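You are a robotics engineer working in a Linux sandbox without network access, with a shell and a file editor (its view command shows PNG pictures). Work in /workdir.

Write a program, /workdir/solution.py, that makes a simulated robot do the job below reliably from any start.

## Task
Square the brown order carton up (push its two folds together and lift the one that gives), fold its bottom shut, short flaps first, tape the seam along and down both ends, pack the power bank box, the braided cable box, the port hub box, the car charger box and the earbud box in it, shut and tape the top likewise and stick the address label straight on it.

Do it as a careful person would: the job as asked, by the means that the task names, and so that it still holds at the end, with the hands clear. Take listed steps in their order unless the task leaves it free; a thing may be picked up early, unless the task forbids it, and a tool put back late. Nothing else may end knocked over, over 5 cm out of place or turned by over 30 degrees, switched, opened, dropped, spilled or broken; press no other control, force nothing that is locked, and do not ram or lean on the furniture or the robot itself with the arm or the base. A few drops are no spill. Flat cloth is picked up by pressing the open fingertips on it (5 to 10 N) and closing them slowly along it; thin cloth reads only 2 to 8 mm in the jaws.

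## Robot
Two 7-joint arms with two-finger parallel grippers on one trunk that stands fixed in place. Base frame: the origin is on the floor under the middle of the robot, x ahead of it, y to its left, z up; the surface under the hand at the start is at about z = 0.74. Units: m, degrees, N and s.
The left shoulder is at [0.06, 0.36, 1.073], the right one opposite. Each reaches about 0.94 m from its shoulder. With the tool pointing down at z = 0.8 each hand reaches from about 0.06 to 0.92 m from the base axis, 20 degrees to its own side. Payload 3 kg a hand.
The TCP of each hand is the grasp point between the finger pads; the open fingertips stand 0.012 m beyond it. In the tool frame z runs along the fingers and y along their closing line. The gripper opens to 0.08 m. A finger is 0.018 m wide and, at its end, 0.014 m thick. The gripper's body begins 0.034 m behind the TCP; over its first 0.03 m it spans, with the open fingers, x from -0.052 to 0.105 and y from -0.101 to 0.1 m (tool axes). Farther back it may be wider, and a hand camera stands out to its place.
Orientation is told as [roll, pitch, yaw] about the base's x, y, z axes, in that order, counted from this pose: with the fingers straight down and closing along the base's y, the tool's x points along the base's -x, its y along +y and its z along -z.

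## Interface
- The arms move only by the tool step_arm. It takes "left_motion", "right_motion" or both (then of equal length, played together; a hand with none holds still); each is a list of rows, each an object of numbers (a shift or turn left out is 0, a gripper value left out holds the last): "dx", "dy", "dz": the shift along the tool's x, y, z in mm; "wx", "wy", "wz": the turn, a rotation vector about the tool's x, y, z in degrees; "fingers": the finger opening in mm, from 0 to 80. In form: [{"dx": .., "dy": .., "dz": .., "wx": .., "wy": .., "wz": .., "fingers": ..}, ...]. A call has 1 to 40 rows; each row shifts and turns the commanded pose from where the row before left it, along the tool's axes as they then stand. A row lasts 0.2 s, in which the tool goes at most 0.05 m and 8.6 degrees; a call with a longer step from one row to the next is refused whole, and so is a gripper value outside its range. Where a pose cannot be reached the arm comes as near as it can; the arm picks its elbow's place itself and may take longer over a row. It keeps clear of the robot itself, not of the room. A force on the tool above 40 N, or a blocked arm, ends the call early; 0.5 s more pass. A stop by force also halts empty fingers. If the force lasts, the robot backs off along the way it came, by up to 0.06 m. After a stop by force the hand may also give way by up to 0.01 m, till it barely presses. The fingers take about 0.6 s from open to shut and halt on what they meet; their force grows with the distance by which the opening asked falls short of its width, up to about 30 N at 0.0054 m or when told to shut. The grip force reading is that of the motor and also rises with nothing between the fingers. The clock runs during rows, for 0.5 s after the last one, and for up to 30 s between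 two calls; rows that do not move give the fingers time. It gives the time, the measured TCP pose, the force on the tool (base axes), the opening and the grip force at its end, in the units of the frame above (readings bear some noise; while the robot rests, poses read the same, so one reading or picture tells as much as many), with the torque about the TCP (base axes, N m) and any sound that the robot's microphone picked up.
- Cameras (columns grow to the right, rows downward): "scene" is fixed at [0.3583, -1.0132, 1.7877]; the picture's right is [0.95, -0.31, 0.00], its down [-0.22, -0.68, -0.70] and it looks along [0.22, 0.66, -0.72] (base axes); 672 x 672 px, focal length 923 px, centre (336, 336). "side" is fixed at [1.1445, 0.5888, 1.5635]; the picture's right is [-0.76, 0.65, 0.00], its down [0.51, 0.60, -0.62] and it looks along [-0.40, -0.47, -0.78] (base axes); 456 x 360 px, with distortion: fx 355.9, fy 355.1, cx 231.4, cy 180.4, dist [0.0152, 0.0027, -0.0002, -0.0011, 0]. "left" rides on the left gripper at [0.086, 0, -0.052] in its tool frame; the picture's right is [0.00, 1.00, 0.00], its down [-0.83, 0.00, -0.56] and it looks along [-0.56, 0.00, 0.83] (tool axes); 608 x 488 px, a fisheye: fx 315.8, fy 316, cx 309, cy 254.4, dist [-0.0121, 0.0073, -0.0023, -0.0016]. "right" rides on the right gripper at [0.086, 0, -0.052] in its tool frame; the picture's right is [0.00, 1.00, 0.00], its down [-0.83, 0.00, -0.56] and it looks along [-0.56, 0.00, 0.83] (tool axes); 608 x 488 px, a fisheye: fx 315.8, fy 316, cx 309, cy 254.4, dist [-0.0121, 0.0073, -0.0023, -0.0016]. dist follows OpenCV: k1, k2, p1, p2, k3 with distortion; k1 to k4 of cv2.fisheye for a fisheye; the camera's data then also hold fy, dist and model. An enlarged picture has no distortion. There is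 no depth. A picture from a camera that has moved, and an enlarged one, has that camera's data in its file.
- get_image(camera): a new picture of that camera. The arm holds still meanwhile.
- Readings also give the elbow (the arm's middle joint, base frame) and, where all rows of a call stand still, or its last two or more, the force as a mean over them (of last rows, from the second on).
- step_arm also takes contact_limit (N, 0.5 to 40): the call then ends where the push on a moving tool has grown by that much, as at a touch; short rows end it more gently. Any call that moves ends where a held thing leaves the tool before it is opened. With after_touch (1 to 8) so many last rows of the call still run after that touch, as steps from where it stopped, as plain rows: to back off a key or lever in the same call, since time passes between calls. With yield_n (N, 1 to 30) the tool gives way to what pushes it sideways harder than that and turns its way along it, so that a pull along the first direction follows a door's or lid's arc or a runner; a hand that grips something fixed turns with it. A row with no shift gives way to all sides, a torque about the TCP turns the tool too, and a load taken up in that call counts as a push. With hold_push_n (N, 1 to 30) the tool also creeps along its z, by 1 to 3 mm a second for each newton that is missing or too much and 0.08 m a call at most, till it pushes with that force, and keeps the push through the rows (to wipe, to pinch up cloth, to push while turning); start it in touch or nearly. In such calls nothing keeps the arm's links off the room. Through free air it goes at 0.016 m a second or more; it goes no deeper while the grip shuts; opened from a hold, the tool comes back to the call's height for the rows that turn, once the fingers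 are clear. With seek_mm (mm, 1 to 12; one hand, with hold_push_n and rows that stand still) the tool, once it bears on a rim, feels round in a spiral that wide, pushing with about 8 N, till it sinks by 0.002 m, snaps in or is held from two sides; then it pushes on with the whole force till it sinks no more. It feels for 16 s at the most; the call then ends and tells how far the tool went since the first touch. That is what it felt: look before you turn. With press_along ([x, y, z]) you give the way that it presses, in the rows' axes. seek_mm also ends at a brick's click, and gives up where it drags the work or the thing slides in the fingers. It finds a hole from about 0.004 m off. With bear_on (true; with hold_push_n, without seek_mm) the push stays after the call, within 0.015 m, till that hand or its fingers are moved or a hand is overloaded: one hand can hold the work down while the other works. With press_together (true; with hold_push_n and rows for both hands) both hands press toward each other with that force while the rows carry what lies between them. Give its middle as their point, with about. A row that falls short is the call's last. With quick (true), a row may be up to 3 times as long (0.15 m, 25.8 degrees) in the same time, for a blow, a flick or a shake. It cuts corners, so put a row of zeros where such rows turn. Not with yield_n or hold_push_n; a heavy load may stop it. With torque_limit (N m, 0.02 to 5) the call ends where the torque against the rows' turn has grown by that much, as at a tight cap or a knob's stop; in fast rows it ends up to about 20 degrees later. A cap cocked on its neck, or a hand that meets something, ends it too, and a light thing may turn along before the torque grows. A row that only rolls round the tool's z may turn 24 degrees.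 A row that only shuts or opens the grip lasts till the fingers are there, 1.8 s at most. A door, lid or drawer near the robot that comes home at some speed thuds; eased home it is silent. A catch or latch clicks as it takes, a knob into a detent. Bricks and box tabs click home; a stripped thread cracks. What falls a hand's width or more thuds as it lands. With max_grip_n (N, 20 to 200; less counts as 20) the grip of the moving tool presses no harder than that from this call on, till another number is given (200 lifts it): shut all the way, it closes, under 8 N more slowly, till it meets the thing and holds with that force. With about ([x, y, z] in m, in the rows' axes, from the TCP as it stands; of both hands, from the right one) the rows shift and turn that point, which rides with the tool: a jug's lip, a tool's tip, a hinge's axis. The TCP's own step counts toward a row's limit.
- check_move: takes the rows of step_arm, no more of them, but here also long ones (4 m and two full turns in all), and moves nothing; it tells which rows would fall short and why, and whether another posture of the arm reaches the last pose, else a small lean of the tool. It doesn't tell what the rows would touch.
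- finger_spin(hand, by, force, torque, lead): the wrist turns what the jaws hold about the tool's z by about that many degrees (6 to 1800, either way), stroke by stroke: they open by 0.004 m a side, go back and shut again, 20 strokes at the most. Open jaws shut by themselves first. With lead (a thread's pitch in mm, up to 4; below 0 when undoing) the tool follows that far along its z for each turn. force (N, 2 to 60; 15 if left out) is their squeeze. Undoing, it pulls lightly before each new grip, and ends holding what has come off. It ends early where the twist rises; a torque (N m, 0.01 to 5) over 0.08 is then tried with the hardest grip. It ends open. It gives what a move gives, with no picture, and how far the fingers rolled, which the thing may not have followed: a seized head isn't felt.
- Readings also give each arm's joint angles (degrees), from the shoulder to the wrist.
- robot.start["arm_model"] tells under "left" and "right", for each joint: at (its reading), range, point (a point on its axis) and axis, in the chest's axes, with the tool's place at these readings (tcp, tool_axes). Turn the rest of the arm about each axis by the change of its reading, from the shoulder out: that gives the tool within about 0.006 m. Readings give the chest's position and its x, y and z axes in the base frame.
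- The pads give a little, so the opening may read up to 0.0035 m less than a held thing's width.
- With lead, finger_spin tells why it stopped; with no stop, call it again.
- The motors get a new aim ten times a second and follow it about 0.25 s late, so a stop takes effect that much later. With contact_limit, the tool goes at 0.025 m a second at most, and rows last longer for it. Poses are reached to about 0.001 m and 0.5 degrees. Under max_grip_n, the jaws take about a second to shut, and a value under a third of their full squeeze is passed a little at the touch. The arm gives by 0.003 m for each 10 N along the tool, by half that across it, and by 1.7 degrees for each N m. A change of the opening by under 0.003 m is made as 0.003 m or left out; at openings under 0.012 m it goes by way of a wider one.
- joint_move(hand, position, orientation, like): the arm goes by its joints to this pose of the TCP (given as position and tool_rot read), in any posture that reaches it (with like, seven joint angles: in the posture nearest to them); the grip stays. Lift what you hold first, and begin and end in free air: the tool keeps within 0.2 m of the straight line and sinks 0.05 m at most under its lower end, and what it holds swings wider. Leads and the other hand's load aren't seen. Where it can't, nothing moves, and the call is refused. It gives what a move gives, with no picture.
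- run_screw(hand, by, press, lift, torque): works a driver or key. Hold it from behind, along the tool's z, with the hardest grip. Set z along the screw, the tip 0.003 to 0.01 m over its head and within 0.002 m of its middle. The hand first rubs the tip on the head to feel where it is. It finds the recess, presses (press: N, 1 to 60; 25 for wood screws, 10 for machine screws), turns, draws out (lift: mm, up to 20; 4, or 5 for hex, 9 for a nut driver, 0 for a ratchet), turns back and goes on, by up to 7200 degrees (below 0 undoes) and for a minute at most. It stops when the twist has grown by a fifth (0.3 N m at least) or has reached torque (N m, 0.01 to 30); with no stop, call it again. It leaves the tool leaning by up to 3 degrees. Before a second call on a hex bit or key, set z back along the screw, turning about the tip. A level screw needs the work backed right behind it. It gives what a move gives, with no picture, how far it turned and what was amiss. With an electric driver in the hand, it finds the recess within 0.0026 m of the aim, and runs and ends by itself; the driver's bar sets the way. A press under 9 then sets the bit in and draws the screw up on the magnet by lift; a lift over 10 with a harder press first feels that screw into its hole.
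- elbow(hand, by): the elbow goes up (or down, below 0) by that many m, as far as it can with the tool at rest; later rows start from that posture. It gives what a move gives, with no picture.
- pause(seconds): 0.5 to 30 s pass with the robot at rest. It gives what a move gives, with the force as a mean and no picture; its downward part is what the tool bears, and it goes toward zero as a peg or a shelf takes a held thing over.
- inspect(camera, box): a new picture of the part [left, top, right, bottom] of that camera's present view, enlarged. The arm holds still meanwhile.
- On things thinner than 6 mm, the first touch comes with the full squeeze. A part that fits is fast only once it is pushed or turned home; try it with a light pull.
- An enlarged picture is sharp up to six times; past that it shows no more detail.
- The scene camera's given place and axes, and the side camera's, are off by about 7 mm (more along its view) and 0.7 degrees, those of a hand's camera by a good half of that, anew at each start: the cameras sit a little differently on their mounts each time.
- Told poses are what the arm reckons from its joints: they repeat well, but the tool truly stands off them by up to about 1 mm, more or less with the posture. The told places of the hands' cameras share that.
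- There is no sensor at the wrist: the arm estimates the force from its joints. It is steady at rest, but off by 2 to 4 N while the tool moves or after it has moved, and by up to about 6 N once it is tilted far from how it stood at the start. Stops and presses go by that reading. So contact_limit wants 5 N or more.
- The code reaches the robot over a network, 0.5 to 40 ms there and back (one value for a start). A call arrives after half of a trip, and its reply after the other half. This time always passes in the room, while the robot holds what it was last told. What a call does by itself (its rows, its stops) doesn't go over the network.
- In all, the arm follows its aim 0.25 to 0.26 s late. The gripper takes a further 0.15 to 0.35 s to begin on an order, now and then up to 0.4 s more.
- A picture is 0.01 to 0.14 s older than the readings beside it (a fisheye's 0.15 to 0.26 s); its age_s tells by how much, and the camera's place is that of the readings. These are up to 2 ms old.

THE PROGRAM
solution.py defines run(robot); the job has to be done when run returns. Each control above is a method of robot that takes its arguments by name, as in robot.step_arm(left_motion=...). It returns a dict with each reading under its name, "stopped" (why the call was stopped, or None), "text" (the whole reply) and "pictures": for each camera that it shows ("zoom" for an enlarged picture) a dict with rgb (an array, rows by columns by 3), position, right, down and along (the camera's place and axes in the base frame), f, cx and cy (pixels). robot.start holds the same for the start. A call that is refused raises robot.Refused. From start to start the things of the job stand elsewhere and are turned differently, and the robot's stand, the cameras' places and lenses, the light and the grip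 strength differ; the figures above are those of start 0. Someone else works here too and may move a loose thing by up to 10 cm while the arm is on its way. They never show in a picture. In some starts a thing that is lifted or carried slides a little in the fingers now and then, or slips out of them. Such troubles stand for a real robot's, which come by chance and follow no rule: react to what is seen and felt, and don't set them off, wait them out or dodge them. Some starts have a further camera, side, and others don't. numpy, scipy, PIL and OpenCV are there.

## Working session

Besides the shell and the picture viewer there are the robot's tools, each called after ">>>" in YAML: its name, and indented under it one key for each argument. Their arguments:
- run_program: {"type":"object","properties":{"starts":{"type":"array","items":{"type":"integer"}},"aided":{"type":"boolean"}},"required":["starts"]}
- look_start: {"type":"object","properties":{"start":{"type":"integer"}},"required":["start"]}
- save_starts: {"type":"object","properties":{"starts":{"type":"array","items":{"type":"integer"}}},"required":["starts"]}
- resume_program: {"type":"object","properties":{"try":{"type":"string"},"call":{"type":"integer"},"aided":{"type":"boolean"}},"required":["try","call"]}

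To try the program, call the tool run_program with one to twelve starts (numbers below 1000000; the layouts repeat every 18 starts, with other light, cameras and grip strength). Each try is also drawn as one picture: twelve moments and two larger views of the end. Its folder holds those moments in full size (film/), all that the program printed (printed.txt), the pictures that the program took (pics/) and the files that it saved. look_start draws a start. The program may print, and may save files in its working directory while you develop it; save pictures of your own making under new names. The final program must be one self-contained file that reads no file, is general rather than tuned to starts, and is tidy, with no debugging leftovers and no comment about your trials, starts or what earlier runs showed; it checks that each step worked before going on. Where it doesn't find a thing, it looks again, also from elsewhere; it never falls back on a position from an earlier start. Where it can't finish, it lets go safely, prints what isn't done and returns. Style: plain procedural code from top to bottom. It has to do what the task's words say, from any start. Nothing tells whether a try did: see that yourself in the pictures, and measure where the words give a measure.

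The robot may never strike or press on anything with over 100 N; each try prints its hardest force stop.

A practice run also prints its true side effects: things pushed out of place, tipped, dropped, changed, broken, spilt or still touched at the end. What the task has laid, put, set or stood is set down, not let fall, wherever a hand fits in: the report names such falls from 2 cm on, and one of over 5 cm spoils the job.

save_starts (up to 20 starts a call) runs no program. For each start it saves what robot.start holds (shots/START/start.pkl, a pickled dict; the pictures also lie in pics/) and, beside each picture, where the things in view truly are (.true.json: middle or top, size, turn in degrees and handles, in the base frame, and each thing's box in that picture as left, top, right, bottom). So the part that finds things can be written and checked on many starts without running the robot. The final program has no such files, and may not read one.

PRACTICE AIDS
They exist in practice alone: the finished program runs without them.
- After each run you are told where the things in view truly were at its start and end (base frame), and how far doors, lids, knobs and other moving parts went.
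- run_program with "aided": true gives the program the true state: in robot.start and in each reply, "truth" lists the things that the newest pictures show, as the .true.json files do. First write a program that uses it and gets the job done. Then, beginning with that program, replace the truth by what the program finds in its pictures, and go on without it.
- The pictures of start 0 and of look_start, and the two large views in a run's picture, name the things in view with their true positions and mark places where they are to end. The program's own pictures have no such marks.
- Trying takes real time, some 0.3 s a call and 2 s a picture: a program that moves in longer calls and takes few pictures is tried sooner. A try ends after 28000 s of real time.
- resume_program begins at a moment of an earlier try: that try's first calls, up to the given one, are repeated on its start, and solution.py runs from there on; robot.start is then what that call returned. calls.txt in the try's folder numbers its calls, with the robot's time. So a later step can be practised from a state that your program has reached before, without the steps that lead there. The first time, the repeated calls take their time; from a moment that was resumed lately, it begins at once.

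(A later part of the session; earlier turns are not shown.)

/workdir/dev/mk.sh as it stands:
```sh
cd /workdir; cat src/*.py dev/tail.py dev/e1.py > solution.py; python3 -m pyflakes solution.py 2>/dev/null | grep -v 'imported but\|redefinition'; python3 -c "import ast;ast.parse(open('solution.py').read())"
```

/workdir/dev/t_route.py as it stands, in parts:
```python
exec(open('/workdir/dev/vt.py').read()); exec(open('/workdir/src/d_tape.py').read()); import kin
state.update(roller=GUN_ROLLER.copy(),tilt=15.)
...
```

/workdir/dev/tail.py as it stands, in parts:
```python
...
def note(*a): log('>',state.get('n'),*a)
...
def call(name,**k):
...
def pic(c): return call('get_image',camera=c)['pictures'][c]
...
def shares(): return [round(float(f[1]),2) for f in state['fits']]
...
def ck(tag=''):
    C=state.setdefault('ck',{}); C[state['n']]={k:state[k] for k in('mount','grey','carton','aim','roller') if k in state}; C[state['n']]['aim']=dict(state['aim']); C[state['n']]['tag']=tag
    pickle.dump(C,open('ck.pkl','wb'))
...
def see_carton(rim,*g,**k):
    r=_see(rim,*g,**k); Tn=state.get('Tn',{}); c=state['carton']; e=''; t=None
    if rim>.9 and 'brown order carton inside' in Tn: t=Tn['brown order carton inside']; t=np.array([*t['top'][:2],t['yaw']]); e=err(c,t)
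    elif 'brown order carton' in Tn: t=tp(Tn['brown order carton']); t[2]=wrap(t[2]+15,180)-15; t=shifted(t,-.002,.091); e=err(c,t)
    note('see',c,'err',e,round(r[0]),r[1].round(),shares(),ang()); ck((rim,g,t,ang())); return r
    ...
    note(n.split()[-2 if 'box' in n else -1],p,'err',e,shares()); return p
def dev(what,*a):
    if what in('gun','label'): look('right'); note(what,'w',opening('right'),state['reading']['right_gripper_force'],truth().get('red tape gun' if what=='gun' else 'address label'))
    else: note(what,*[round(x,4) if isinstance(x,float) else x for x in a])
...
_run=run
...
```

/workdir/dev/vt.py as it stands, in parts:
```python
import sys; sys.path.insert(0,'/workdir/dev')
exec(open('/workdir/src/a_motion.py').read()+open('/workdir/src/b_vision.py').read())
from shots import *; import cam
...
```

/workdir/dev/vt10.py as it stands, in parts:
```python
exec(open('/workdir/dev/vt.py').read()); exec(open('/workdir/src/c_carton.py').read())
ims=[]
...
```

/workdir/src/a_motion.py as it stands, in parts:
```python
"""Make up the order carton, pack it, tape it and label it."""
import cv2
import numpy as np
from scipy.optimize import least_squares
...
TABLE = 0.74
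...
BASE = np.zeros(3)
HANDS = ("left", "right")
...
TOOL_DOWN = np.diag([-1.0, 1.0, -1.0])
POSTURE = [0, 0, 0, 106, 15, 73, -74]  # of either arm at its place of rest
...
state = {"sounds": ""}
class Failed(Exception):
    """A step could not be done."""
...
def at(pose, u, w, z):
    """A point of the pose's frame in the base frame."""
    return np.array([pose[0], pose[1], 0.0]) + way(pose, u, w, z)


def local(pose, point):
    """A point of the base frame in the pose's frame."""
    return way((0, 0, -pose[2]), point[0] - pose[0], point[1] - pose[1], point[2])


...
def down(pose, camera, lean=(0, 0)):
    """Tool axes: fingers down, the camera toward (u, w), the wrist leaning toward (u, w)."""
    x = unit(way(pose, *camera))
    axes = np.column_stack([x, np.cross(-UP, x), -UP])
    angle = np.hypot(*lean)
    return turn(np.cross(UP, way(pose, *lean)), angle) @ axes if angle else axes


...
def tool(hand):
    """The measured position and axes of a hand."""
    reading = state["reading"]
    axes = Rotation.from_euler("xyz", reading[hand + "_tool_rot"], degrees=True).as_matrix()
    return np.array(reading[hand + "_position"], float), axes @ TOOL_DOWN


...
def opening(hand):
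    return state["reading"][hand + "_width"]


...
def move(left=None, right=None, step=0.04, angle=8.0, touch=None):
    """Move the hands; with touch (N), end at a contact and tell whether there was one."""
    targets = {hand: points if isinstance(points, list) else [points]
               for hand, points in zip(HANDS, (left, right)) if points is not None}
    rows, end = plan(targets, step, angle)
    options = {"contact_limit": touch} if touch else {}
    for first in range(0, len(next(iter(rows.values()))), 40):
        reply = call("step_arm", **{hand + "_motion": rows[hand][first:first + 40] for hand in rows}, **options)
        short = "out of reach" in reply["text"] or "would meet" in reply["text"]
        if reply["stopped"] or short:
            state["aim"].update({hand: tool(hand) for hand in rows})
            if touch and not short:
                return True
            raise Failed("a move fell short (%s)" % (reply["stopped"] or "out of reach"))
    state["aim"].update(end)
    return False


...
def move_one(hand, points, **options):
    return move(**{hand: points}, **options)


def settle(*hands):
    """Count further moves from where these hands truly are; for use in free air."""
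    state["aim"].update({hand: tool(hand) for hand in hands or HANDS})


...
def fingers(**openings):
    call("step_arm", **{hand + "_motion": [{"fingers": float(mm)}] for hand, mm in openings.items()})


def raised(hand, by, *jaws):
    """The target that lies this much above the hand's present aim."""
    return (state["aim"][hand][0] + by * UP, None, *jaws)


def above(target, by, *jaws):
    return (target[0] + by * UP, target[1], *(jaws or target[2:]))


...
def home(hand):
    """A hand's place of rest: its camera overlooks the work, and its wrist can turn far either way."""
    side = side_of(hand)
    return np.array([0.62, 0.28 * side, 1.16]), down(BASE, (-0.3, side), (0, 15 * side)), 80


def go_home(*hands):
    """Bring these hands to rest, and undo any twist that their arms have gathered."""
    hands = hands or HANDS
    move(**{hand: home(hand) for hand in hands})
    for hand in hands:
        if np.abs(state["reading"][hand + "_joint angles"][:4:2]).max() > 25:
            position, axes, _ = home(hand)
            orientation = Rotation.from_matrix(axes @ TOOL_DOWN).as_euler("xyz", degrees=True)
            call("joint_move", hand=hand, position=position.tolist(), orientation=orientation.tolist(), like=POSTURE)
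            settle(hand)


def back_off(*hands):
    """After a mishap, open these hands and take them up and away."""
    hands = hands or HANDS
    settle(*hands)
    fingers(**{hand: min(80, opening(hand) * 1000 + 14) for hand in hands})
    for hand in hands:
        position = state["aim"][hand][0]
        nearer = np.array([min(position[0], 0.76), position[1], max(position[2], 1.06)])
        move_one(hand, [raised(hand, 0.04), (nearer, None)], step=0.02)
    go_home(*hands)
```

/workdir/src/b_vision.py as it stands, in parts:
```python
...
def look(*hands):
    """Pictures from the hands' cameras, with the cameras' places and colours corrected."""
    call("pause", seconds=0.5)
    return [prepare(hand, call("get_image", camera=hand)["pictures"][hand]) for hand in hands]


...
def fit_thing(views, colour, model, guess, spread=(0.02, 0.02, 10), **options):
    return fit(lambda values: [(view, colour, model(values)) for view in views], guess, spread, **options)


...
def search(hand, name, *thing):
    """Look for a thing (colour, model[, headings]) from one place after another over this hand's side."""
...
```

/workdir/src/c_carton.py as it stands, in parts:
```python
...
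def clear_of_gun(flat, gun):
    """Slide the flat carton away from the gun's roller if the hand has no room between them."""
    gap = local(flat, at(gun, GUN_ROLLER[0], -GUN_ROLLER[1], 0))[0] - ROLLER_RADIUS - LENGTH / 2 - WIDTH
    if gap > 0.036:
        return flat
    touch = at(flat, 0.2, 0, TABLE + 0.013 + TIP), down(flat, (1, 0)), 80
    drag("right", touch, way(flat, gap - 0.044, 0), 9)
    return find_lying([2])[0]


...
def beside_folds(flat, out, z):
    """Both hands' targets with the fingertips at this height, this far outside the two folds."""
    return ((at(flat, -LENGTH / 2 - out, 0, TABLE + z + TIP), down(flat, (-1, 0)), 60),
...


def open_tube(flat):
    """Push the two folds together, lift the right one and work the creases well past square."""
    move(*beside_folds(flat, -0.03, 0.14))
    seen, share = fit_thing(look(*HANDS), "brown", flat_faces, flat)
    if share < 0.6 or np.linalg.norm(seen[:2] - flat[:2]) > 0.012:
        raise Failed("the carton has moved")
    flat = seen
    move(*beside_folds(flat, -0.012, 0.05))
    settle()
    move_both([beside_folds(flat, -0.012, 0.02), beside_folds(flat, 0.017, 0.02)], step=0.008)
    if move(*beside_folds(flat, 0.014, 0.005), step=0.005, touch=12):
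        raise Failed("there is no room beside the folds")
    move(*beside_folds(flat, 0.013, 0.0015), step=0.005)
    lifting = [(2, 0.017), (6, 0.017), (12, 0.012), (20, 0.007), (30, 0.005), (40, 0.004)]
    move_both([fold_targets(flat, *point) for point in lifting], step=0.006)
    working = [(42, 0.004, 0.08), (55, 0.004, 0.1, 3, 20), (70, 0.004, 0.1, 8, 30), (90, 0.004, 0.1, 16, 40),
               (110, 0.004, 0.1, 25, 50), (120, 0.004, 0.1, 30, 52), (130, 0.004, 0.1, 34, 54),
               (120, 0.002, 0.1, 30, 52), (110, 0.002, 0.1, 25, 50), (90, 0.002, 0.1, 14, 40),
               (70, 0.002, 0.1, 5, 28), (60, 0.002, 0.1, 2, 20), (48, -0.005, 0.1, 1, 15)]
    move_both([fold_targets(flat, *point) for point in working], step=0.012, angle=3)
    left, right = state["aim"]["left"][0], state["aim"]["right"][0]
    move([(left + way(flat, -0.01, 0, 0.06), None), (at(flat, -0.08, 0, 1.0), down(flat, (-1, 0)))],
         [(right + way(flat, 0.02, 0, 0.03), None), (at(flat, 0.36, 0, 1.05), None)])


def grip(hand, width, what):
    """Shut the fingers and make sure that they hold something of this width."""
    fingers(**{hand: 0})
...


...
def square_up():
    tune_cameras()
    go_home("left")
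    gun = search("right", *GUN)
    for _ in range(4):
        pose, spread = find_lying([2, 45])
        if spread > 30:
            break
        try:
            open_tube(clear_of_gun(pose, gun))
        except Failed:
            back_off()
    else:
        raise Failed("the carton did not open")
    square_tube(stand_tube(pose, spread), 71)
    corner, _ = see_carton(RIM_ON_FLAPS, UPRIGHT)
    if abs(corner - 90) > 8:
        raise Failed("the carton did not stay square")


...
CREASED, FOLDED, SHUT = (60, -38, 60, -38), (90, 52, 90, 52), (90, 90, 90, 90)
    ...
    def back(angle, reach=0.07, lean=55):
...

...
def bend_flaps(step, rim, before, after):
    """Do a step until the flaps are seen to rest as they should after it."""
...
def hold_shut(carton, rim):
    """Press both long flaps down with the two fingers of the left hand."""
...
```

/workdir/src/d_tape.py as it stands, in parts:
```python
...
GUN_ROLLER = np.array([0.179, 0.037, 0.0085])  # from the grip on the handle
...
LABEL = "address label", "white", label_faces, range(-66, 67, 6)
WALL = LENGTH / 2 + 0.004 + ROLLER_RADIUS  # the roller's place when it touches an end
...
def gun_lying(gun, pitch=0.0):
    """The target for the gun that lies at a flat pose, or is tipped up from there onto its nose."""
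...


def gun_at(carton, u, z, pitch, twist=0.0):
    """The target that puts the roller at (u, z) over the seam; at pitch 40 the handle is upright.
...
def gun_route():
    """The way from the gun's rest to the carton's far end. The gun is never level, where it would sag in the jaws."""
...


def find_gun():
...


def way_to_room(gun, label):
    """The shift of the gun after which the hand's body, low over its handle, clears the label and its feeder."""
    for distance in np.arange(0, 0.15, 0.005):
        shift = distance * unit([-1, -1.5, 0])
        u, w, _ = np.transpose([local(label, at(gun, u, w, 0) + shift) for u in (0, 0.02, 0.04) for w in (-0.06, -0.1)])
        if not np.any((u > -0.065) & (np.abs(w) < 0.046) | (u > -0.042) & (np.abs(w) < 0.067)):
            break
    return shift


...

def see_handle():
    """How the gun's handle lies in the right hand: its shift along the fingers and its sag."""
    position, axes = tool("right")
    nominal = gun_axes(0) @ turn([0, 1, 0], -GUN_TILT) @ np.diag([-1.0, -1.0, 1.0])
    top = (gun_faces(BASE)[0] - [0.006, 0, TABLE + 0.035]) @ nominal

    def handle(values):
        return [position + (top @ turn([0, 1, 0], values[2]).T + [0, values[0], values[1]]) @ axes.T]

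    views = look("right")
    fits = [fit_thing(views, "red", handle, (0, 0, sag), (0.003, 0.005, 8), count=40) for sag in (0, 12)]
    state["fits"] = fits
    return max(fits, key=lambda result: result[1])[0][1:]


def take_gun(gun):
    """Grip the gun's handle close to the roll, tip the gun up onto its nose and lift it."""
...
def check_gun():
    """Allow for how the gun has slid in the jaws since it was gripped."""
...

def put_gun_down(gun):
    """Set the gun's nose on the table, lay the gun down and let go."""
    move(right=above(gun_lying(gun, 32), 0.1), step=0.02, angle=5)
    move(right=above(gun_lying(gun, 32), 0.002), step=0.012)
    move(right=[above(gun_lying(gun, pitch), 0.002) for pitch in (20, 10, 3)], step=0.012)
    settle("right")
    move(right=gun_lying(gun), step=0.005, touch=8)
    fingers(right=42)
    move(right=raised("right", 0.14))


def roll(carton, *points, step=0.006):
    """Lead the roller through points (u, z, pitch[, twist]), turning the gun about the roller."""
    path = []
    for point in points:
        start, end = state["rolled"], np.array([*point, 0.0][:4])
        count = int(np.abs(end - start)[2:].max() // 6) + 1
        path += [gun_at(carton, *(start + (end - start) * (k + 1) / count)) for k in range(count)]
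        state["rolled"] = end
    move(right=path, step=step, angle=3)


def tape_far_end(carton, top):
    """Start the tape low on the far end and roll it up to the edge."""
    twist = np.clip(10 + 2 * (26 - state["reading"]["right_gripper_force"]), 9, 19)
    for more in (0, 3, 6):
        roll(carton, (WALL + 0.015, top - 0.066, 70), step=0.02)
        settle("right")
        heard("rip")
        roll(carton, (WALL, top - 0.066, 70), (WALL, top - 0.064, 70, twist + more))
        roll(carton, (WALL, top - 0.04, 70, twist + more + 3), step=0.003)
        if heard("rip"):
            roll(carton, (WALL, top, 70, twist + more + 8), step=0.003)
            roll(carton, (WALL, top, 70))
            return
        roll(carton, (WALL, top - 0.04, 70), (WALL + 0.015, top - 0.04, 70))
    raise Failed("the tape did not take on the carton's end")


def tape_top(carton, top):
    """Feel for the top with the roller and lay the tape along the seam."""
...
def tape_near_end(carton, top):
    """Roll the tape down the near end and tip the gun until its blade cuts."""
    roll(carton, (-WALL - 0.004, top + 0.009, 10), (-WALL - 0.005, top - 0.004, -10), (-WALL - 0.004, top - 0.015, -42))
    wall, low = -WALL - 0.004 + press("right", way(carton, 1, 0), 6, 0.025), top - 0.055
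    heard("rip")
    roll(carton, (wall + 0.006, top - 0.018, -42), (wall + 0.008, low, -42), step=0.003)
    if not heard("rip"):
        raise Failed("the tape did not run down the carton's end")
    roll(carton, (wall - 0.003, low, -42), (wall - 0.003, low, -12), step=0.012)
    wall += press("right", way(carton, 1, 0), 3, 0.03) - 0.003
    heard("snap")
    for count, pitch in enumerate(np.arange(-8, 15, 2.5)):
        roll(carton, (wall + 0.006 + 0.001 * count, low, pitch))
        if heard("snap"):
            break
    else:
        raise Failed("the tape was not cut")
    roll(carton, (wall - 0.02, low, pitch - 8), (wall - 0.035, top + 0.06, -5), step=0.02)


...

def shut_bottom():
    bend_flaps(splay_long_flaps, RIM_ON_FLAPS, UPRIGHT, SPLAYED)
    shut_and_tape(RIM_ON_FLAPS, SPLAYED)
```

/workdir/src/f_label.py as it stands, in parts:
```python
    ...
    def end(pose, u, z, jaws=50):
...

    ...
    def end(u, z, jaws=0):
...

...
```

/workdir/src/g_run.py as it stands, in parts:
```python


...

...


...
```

View /tmp/a.png

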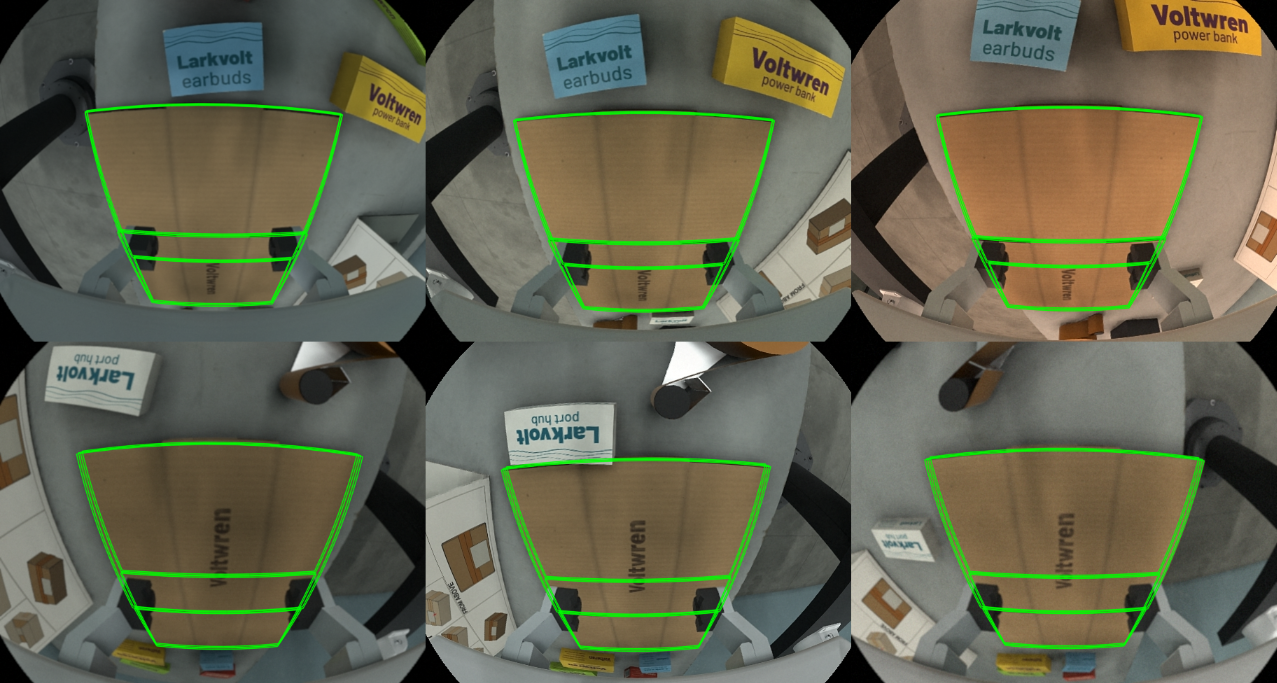

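```bash
cd /workdir; python3 - <<'E'
p='src/c_carton.py'; s=open(p).read()
s=s.replace('''    seen, share = fit_thing(look(*HANDS), "brown", flat_faces, flat)
    if share < 0.6 or''','''    seen, share = fit_thing(look(*HANDS), "brown", flat_faces, flat, reaches=(24, 16, 10, 8, 8), slack=6)
    state["dev"]("hover", share, seen - flat)
    if share < 0.56 or''')
s=s.replace('''    flat = seen
    move(*beside_folds(flat, -0.012, 0.05))''','''    flat = (flat + seen) / 2
    move(*beside_folds(flat, -0.012, 0.05))''')
s=s.replace("at(gun, GUN_ROLLER[0], -GUN_ROLLER[1], 0))","at(gun, 0.185, -0.037, 0))")
open(p,'w').write(s)

p='src/a_motion.py'; s=open(p).read()
a=s.index("def go_home"); 
s=s[:a]+'''def go_home(*hands):
    """Bring these hands to rest, and undo any twist that their arms have gathered."""
    hands = hands or HANDS
    try:
        move(**{hand: home(hand) for hand in hands})
        astray = [hand for hand in hands if np.abs(state["reading"][hand + "_joint angles"][:4:2]).max() > 25]
    except Failed:
        astray = hands
    for hand in astray:
        position, axes, _ = home(hand)
        orientation = Rotation.from_matrix(axes @ TOOL_DOWN).as_euler("xyz", degrees=True)
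        call("joint_move", hand=hand, position=position.tolist(), orientation=orientation.tolist(), like=POSTURE)
        settle(hand)


def back_off(*hands):
    """After a mishap, open these hands and take them up and away."""
    hands = hands or HANDS
    settle(*hands)
    fingers(**{hand: min(80, opening(hand) * 1000 + 14) for hand in hands})
    for hand in hands:
        position = state["aim"][hand][0]
        nearer = np.array([min(position[0], 0.72), position[1], max(position[2], 1.06)])
        for target in (raised(hand, 0.04), (nearer, None)):
            with suppress(Failed):
                move_one(hand, target, step=0.02)
    go_home(*hands)
'''
s=s.replace('import cv2\n','from contextlib import suppress\n\nimport cv2\n',1)
s=s.replace('''            if touch and not short:
''','''            if touch and not short and "left the tool" not in reply["stopped"]:
''')
open(p,'w').write(s)

p='src/g_run.py'; s=open(p).read()
s=s.replace("            back_off()\n","            with suppress(Failed):\n                back_off()\n")
open(p,'w').write(s)

p='src/d_tape.py'; s=open(p).read()
a=s.index("def way_to_room"); b=s.index("def see_handle")
s=s[:a]+'''def crowded(gun, label):
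    """Tell whether the hand's body, low over the gun's handle, would touch the label or its feeder."""
    u, w, _ = np.transpose([local(label, at(gun, u, w, 0)) for u in (0, 0.02, 0.04) for w in (-0.06, -0.08, -0.1)])
    return np.any((u > -0.065) & (np.abs(w) < 0.046) | (u > -0.042) & (np.abs(w) < 0.067))


def slide_gun(gun, goal):
    """Take the handle with the fingertips alone and slide the gun along the table."""
    def pinch(pose):
        return at(pose, -0.05, 0, TABLE + 0.047), down(pose, (-1, 0))

    move(right=above(pinch(gun), 0.06, 45))
    move(right=pinch(gun), step=0.01)
    grip("right", 0.022, "the gun's handle")
    move(right=pinch(goal), step=0.008, angle=3)
    fingers(right=45)
    move(right=raised("right", 0.1))


'''+s[b:]
a=s.index("def put_gun_down"); b=s.index("def roll(")
s=s[:a]+'''def put_gun_down(gun):
    """Carry the gun back, if it is still in the hand, set its nose on the table, lay it down and let go."""
    if not 0.012 < opening("right") < 0.036:
        return back_off("right")
    route = gun_route()
    nearest = np.argmax([np.trace(axes.T @ tool("right")[1]) for _, axes in route])
    try:
        move(right=route[nearest::-1] + [above(gun_lying(gun, 32), 0.1)], step=0.025, angle=6)
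        move(right=[above(gun_lying(gun, pitch), 0.002) for pitch in (32, 20, 10, 3)], step=0.012)
        settle("right")
        move(right=gun_lying(gun), step=0.005, touch=8)
    except Failed:
        return back_off("right")
    fingers(right=42)
    move(right=raised("right", 0.14))


def fetch_gun(gun, label):
    """Bring the gun to the carton; give the flat pose from which it was lifted."""
    for _ in range(5):
        shift = np.zeros(3)
        while crowded(gun + shift, label):
            shift -= [0.004, 0.006, 0]
        try:
            if shift.any():
                slide_gun(gun, gun + shift - [0.003, 0.004, 0])
            else:
                take_gun(gun)
                move(right=gun_route(), step=0.025, angle=6)
                check_gun()
                return gun
        except Failed:
            back_off("right") if shift.any() else put_gun_down(gun)
        gun = find_gun()
    raise Failed("the tape gun could not be picked up")


def tidy_gun(rest):
    """Make sure that the gun lies where it was found."""
    for _ in range(3):
        gun = find_gun()
        if np.linalg.norm(gun[:2] - rest[:2]) < 0.015 and abs(gun[2] - rest[2]) < 8:
            return
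        try:
            slide_gun(gun, rest)
        except Failed:
            back_off("right")
    print("The tape gun is not back in its place.")


'''+s[b:]
a=s.index("    roll(carton, (wall - 0.02, low, pitch - 8), (wall"); b=s.index("def shut_bottom")
s=s[:a]+'''    roll(carton, (wall - 0.02, low, pitch - 8), step=0.02)


def leave_carton(carton, top):
    """Take the roller off the carton, then the left hand, and bring the gun over the far end."""
    u, z, pitch, _ = state["rolled"]
    roll(carton, (1.06 * u, z + 0.005, pitch), (1.12 * u, top + 0.06, max(pitch, -5)), step=0.02)
    move(left=[raised("left", 0.05), (np.array([0.55, 0.36, 1.1]), down(BASE, (-1, 0)))])
    roll(carton, (max(u, -0.05), 1.0, 25 if u < 0 else 45), (0.08, 1.0, 45), step=0.03)


def tape_seam(carton, rim):
    """Roll tape up the far end, along the seam and down the near end, cut it and put the gun back."""
    top, label, rest = rim + 0.004, search("right", *LABEL), find_gun()
    gun = fetch_gun(rest, label)
    try:
        state["rolled"] = np.array([WALL + 0.03, top + 0.02, 55, 0])
        move(right=gun_at(carton, *state["rolled"]), step=0.03, angle=6)
        tape_far_end(carton, top)
        tape_top(carton, top)
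        tape_near_end(carton, top)
    finally:
        with suppress(Failed):
            leave_carton(carton, top)
        put_gun_down(gun)
        tidy_gun(rest)


def shut_and_tape(rim, before):
    """Fold the short flaps in, the long ones over them, and tape the seam."""
    bend_flaps(crease_short_flaps, rim, before, CREASED)
    bend_flaps(fold_long_flaps, rim, CREASED, FOLDED)
    hold_shut(state["carton"], rim)
    tape_seam(state["carton"], rim)
    _, flaps = see_carton(rim, SHUT, FOLDED)
    if flaps.min() < 75:
        raise Failed("the tape does not hold the flaps down")


'''+s[b:]
open(p,'w').write(s)
p='dev/tail.py'; s=open(p).read()
s=s.replace("for k in('mount','grey','carton','aim','roller')","for k in('mount','grey','carton','aim','roller','tilt','handle','rolled')")
s=s.replace("def dev(what,*a):","""_sh=see_handle
def see_handle():
    r=_sh(); t=state.get('Tn',{}).get('red tape gun'); note('handle',r*[1000,1],shares(),round(state['reading']['right_gripper_force']),t and (t['centre'],t['tilt'])); return r
def dev(what,*a):""")
open(p,'w').write(s)
E
cat > dev/e1.py <<'E'
def main(robot):
    _run(robot); pic('scene')
E
sh dev/mk.sh
```

```text
(no output)
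```

>>> run_program:
  starts: [0,2,3,10]
  aided: true

```text
start 0: the program ran to its end; ended at 875 s after 520 calls; force stops 6, the hardest at 54 N; side effects: none; picture: runs/085_start0/film.png
truly, at the start (base frame, m): brown order carton middle [0.676, 0.099, 0.742], turned -82.0 degrees; power bank box middle [0.847, 0.296, 0.758], turned -2.0 degrees; brown order carton inside top [0.632, 0.093, 0.833], turned -82.0 degrees; braided cable box middle [0.845, 0.41, 0.753], turned -23.0 degrees; port hub box middle [0.827, -0.249, 0.754], turned -11.0 degrees; car charger box middle [0.639, 0.381, 0.758], turned -18.0 degrees; earbud box middle [0.653, 0.289, 0.759], turned 13.0 degrees; address label middle [0.817, -0.425, 0.815], turned -60.0 degrees; brown order carton back wall middle [0.7, -0.08, 0.752], turned to 178.0 degrees (shut 90.0, open 0.0); brown order carton back bottom flap middle [0.605, -0.092, 0.752], turned to 0.0 degrees (shut 90.0, open 0.0); brown order carton right bottom flap middle [0.614, -0.132, 0.745], turned to -0.0 degrees (shut 90.0, open 0.0); brown order carton right wall middle [0.706, -0.12, 0.745], turned to 2.0 degrees (shut 90.0, open 0.0); brown order carton left bottom flap middle [0.579, 0.126, 0.749], turned to 0.0 degrees (shut 90.0, open 0.0); brown order carton right top flap middle [0.797, -0.107, 0.745], turned to -0.0 degrees (shut 90.0, open 0.0); brown order carton back top flap middle [0.796, -0.067, 0.752], turned to 0.0 degrees (shut 90.0, open 0.0); brown order carton front bottom flap middle [0.581, 0.086, 0.742], turned to 0.0 degrees (shut 90.0, open 0.0)
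truly, at the end (base frame, m): brown order carton middle [0.624, -0.124, 0.792], turned 149.0 degrees; power bank box middle [0.665, -0.028, 0.761], turned 61.0 degrees; brown order carton inside top [0.671, -0.046, 0.748], turned 149.0 degrees; braided cable box middle [0.696, -0.068, 0.771], turned 61.0 degrees; port hub box middle [0.643, -0.025, 0.793], turned -127.0 degrees; car charger box middle [0.651, -0.046, 0.825], turned 59.0 degrees; earbud box middle [0.663, -0.03, 0.862], turned 61.0 degrees; address label middle [0.817, -0.425, 0.815], turned -60.0 degrees; brown order carton front top flap middle [0.612, -0.144, 0.883], turned to -29.7 degrees (shut 90.0, open 0.0); brown order carton left top flap middle [0.749, -0.094, 0.865], turned to 55.8 degrees (shut 90.0, open 0.0); brown order carton back top flap middle [0.729, 0.06, 0.879], turned to -37.9 degrees (shut 90.0, open 0.0); red tape gun middle [0.62, -0.401, 0.769], turned 94.0 degrees; brown order carton right top flap middle [0.59, 0.005, 0.864], turned to 57.1 degrees (shut 90.0, open 0.0); brown order carton left wall middle [0.782, -0.113, 0.792], turned to 88.0 degrees (shut 90.0, open 0.0)
truly, parts that move: brown order carton back wall turns from 90 (shut) to 0 (open) degrees: 178 at the start, 48.2 to 178 on the way, 92 at the end; brown order carton back bottom flap turns from 90 (shut) to 0 (open) degrees: 0 at the start, -71 to 90.3 on the way, 90 at the end; brown order carton right bottom flap turns from 90 (shut) to 0 (open) degrees: -0 at the start, -0 to 98.7 on the way, 89.7 at the end; brown order carton right wall turns from 90 (shut) to 0 (open) degrees: 2 at the start, 2 to 131.8 on the way, 88 at the end; brown order carton left bottom flap turns from 90 (shut) to 0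 (open) degrees: 0 at the start, 0 to 103.8 on the way, 89.7 at the end; brown order carton right top flap turns from 90 (shut) to 0 (open) degrees: -0 at the start, -72.6 to 96.4 on the way, 57.1 at the end; brown order carton back top flap turns from 90 (shut) to 0 (open) degrees: 0 at the start, -69.8 to 5.1 on the way, -37.9 at the end; brown order carton front bottom flap turns from 90 (shut) to 0 (open) degrees: 0 at the start, -71.3 to 90.3 on the way, 90 at the end
Not done: shutting and taping its top, sticking the label on. The reason: the flaps did not stay as they were bent.

start 2: the program ran to its end; ended at 135 s after 121 calls; force stops 1, the hardest at 40 N; side effects: none; picture: runs/085_start2/film.png
truly, at the start (base frame, m): brown order carton middle [0.707, 0.053, 0.742], turned -83.0 degrees; power bank box middle [0.861, 0.281, 0.758], turned 3.0 degrees; brown order carton inside top [0.663, 0.047, 0.833], turned -83.0 degrees; braided cable box middle [0.85, 0.413, 0.753], turned -32.0 degrees; port hub box middle [0.905, -0.258, 0.754], turned 9.0 degrees; car charger box middle [0.661, 0.368, 0.758], turned -11.0 degrees; earbud box middle [0.63, 0.263, 0.759], turned 26.0 degrees; address label middle [0.899, -0.394, 0.815], turned -120.0 degrees; red tape gun middle [0.627, -0.424, 0.769], turned 90.0 degrees
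truly, at the end (base frame, m): brown order carton middle [0.706, 0.109, 0.761], turned -86.0 degrees; power bank box middle [0.861, 0.281, 0.758], turned 3.0 degrees; brown order carton inside top [0.663, 0.092, 0.852], turned -86.0 degrees; braided cable box middle [0.85, 0.413, 0.753], turned -32.0 degrees; port hub box middle [0.905, -0.258, 0.754], turned 9.0 degrees; car charger box middle [0.661, 0.368, 0.758], turned -11.0 degrees; earbud box middle [0.631, 0.265, 0.759], turned 27.0 degrees; address label middle [0.899, -0.394, 0.815], turned -120.0 degrees; brown order carton left bottom flap middle [0.611, 0.141, 0.785], turned to -0.2 degrees (shut 90.0, open 0.0); brown order carton left wall middle [0.703, 0.147, 0.784], turned to 8.6 degrees (shut 90.0, open 0.0); red tape gun middle [0.627, -0.424, 0.769], turned 90.0 degrees; brown order carton left top flap middle [0.796, 0.154, 0.784], turned to -0.0 degrees (shut 90.0, open 0.0); brown order carton front bottom flap middle [0.61, 0.102, 0.762], turned to 0.8 degrees (shut 90.0, open 0.0); brown order carton back bottom flap middle [0.624, -0.078, 0.765], turned to 0.0 degrees (shut 90.0, open 0.0)
truly, parts that move: brown order carton right bottom flap turns from 90 (shut) to 0 (open) degrees: -0 at the start, -0 to 0.6 on the way, 0.6 at the end; brown order carton back bottom flap turns from 90 (shut) to 0 (open) degrees: 0 at the start, 0 to 0 on the way, 0 at the end; brown order carton right wall turns from 90 (shut) to 0 (open) degrees: 2 at the start, 2 to 45.9 on the way, 8.6 at the end; brown order carton back wall turns from 90 (shut) to 0 (open) degrees: 178 at the start, 134.1 to 178 on the way, 171.4 at the end; brown order carton left wall turns from 90 (shut) to 0 (open) degrees: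 2 at the start, 2 to 45.9 on the way, 8.6 at the end; brown order carton left bottom flap turns from 90 (shut) to 0 (open) degrees: 0 at the start, -0.2 to 0 on the way, -0.2 at the end; brown order carton left top flap turns from 90 (shut) to 0 (open) degrees: 0 at the start, 0 to 0 on the way, -0 at the end; brown order carton front bottom flap turns from 90 (shut) to 0 (open) degrees: 0 at the start, 0 to 0.8 on the way, 0.8 at the end
Not done: squaring the carton up, shutting and taping its bottom, turning it over, packing the boxes, shutting and taping its top, sticking the label on. The reason: the carton did not open.

start 3: the program ran to its end; ended at 111 s after 102 calls; force stops 1, the hardest at 40 N; side effects: none; picture: runs/085_start3/film.png
truly, at the start (base frame, m): brown order carton middle [0.696, 0.085, 0.742], turned -87.0 degrees; power bank box middle [0.819, 0.278, 0.758], turned -3.0 degrees; brown order carton inside top [0.651, 0.083, 0.833], turned -87.0 degrees; braided cable box middle [0.884, 0.401, 0.753], turned 11.0 degrees; port hub box middle [0.779, -0.251, 0.754], turned -1.0 degrees; car charger box middle [0.679, 0.394, 0.758], turned -25.0 degrees; earbud box middle [0.647, 0.268, 0.759], turned 9.0 degrees; address label middle [0.784, -0.434, 0.815], turned -105.0 degrees; brown order carton back bottom flap middle [0.609, -0.099, 0.752], turned to 0.0 degrees (shut 90.0, open 0.0); brown order carton left bottom flap middle [0.602, 0.121, 0.749], turned to 0.0 degrees (shut 90.0, open 0.0); brown order carton back wall middle [0.705, -0.095, 0.752], turned to 178.0 degrees (shut 90.0, open 0.0); brown order carton left wall middle [0.694, 0.125, 0.749], turned to 2.0 degrees (shut 90.0, open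 0.0); brown order carton front bottom flap middle [0.6, 0.08, 0.742], turned to 0.0 degrees (shut 90.0, open 0.0); red tape gun middle [0.635, -0.422, 0.769], turned 90.0 degrees; brown order carton left top flap middle [0.786, 0.13, 0.749], turned to 0.0 degrees (shut 90.0, open 0.0); brown order carton back top flap middle [0.801, -0.09, 0.752], turned to 0.0 degrees (shut 90.0, open 0.0)
truly, at the end (base frame, m): brown order carton middle [0.697, 0.122, 0.762], turned -89.0 degrees; power bank box middle [0.819, 0.278, 0.758], turned -3.0 degrees; brown order carton inside top [0.652, 0.107, 0.852], turned -89.0 degrees; braided cable box middle [0.884, 0.401, 0.753], turned 11.0 degrees; port hub box middle [0.785, -0.271, 0.754], turned 12.0 degrees; car charger box middle [0.679, 0.394, 0.758], turned -25.0 degrees; earbud box middle [0.647, 0.27, 0.759], turned 10.0 degrees; address label middle [0.784, -0.434, 0.815], turned -105.0 degrees; brown order carton left bottom flap middle [0.604, 0.159, 0.785], turned to 0.5 degrees (shut 90.0, open 0.0); brown order carton left wall middle [0.696, 0.16, 0.786], turned to 8.8 degrees (shut 90.0, open 0.0); red tape gun middle [0.635, -0.422, 0.769], turned 90.0 degrees; brown order carton left top flap middle [0.788, 0.161, 0.786], turned to 0.1 degrees (shut 90.0, open 0.0); brown order carton front bottom flap middle [0.6, 0.12, 0.762], turned to 0.1 degrees (shut 90.0, open 0.0)
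truly, parts that move: brown order carton back bottom flap turns from 90 (shut) to 0 (open) degrees: 0 at the start, -0.5 to 0 on the way, -0.5 at the end; brown order carton left bottom flap turns from 90 (shut) to 0 (open) degrees: 0 at the start, 0 to 0.5 on the way, 0.5 at the end; brown order carton back wall turns from 90 (shut) to 0 (open) degrees: 178 at the start, 133.5 to 178 on the way, 171.2 at the end; brown order carton left wall turns from 90 (shut) to 0 (open) degrees: 2 at the start, 2 to 46.5 on the way, 8.8 at the end; brown order carton front bottom flap turns from 90 (shut) to 0 (open) degrees: 0 at the start, 0 to 0.1 on the way, 0.1 at the end; brown order carton left top flap turns from 90 (shut) to 0 (open) degrees: 0 at the start, 0 to 0.1 on the way, 0.1 at the end; brown order carton back top flap turns from 90 (shut) to 0 (open) degrees: 0 at the start, 0 to 0 on the way, 0 at the end; brown order carton right bottom flap turns from 90 (shut) to 0 (open) degrees: -0 at the start, -0 to 1 on the way, 1 at the end
Not done: squaring the carton up, shutting and taping its bottom, turning it over, packing the boxes, shutting and taping its top, sticking the label on. The reason: the carton did not open.

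start 10: the program ran to its end; ended at 415 s after 228 calls; force stops 0; side effects: none; picture: runs/085_start10/film.png
truly, at the start (base frame, m): brown order carton middle [0.692, 0.07, 0.742], turned -98.0 degrees; power bank box middle [0.83, 0.278, 0.758], turned 3.0 degrees; brown order carton inside top [0.648, 0.075, 0.833], turned -98.0 degrees; braided cable box middle [0.865, 0.368, 0.753], turned 5.0 degrees; port hub box middle [0.883, -0.16, 0.754], turned -7.0 degrees; car charger box middle [0.693, 0.39, 0.758], turned 9.0 degrees; earbud box middle [0.686, 0.273, 0.759], turned -19.0 degrees; address label middle [0.797, -0.447, 0.815], turned -111.0 degrees; brown order carton right bottom flap middle [0.571, -0.136, 0.745], turned to -0.0 degrees (shut 90.0, open 0.0); brown order carton back bottom flap middle [0.573, -0.096, 0.752], turned to 0.0 degrees (shut 90.0, open 0.0); brown order carton right wall middle [0.663, -0.149, 0.745], turned to 2.0 degrees (shut 90.0, open 0.0); brown order carton back wall middle [0.668, -0.109, 0.752], turned to 178.0 degrees (shut 90.0, open 0.0); brown order carton left bottom flap middle [0.606, 0.122, 0.749], turned to 0.0 degrees (shut 90.0, open 0.0); brown order carton front bottom flap middle [0.597, 0.082, 0.742], turned to 0.0 degrees (shut 90.0, open 0.0); brown order carton right top flap middle [0.755, -0.161, 0.745], turned to -0.0 degrees (shut 90.0, open 0.0); brown order carton left wall middle [0.698, 0.109, 0.749], turned to 2.0 degrees (shut 90.0, open 0.0)
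truly, at the end (base frame, m): brown order carton middle [0.566, -0.092, 0.881], turned -33.0 degrees; power bank box middle [0.83, 0.278, 0.758], turned 3.0 degrees; braided cable box middle [0.865, 0.368, 0.753], turned 5.0 degrees; port hub box middle [0.883, -0.16, 0.754], turned -7.0 degrees; car charger box middle [0.693, 0.39, 0.758], turned 9.0 degrees; earbud box middle [0.686, 0.273, 0.759], turned -19.0 degrees; address label middle [0.797, -0.447, 0.815], turned -111.0 degrees; brown order carton front bottom flap middle [0.586, -0.062, 0.96], turned to 52.0 degrees (shut 90.0, open 0.0); brown order carton back bottom flap middle [0.652, 0.029, 0.96], turned to 51.7 degrees (shut 90.0, open 0.0); brown order carton right bottom flap middle [0.692, -0.062, 0.929], turned to 88.9 degrees (shut 90.0, open 0.0); brown order carton left bottom flap middle [0.546, 0.029, 0.929], turned to 88.9 degrees (shut 90.0, open 0.0); brown order carton right wall middle [0.73, -0.088, 0.881], turned to 88.0 degrees (shut 90.0, open 0.0); brown order carton back wall middle [0.671, 0.059, 0.881], turned to 92.0 degrees (shut 90.0, open 0.0); brown order carton left wall middle [0.508, 0.055, 0.881], turned to 88.0 degrees (shut 90.0, open 0.0); red tape gun middle [0.662, -0.445, 0.769], turned 90.0 degrees; brown order carton front top flap middle [0.567, -0.091, 0.785], turned to 0.9 degrees (shut 90.0, open 0.0)
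truly, parts that move: brown order carton right bottom flap turns from 90 (shut) to 0 (open) degrees: -0 at the start, -1.4 to 102.3 on the way, 88.9 at the end; brown order carton back bottom flap turns from 90 (shut) to 0 (open) degrees: 0 at the start, -71.3 to 90.3 on the way, 51.7 at the end; brown order carton right wall turns from 90 (shut) to 0 (open) degrees: 2 at the start, 2 to 131.2 on the way, 88 at the end; brown order carton back wall turns from 90 (shut) to 0 (open) degrees: 178 at the start, 48.8 to 178 on the way, 92 at the end; brown order carton left bottom flap turns from 90 (shut) to 0 (open) degrees: 0 at the start, 0 to 103 on the way, 88.9 at the end; brown order carton front bottom flap turns from 90 (shut) to 0 (open) degrees: 0 at the start, -72.6 to 90.3 on the way, 52 at the end; brown order carton right top flap turns from 90 (shut) to 0 (open) degrees: -0 at the start, -0 to -0 on the way, -0 at the end; brown order carton left wall turns from 90 (shut) to 0 (open) degrees: 2 at the start, 2 to 131.2 on the way, 88 at the end
Not done: shutting and taping its bottom, turning it over, packing the boxes, shutting and taping its top, sticking the label on. The reason: the tape did not take on the carton's end.
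```

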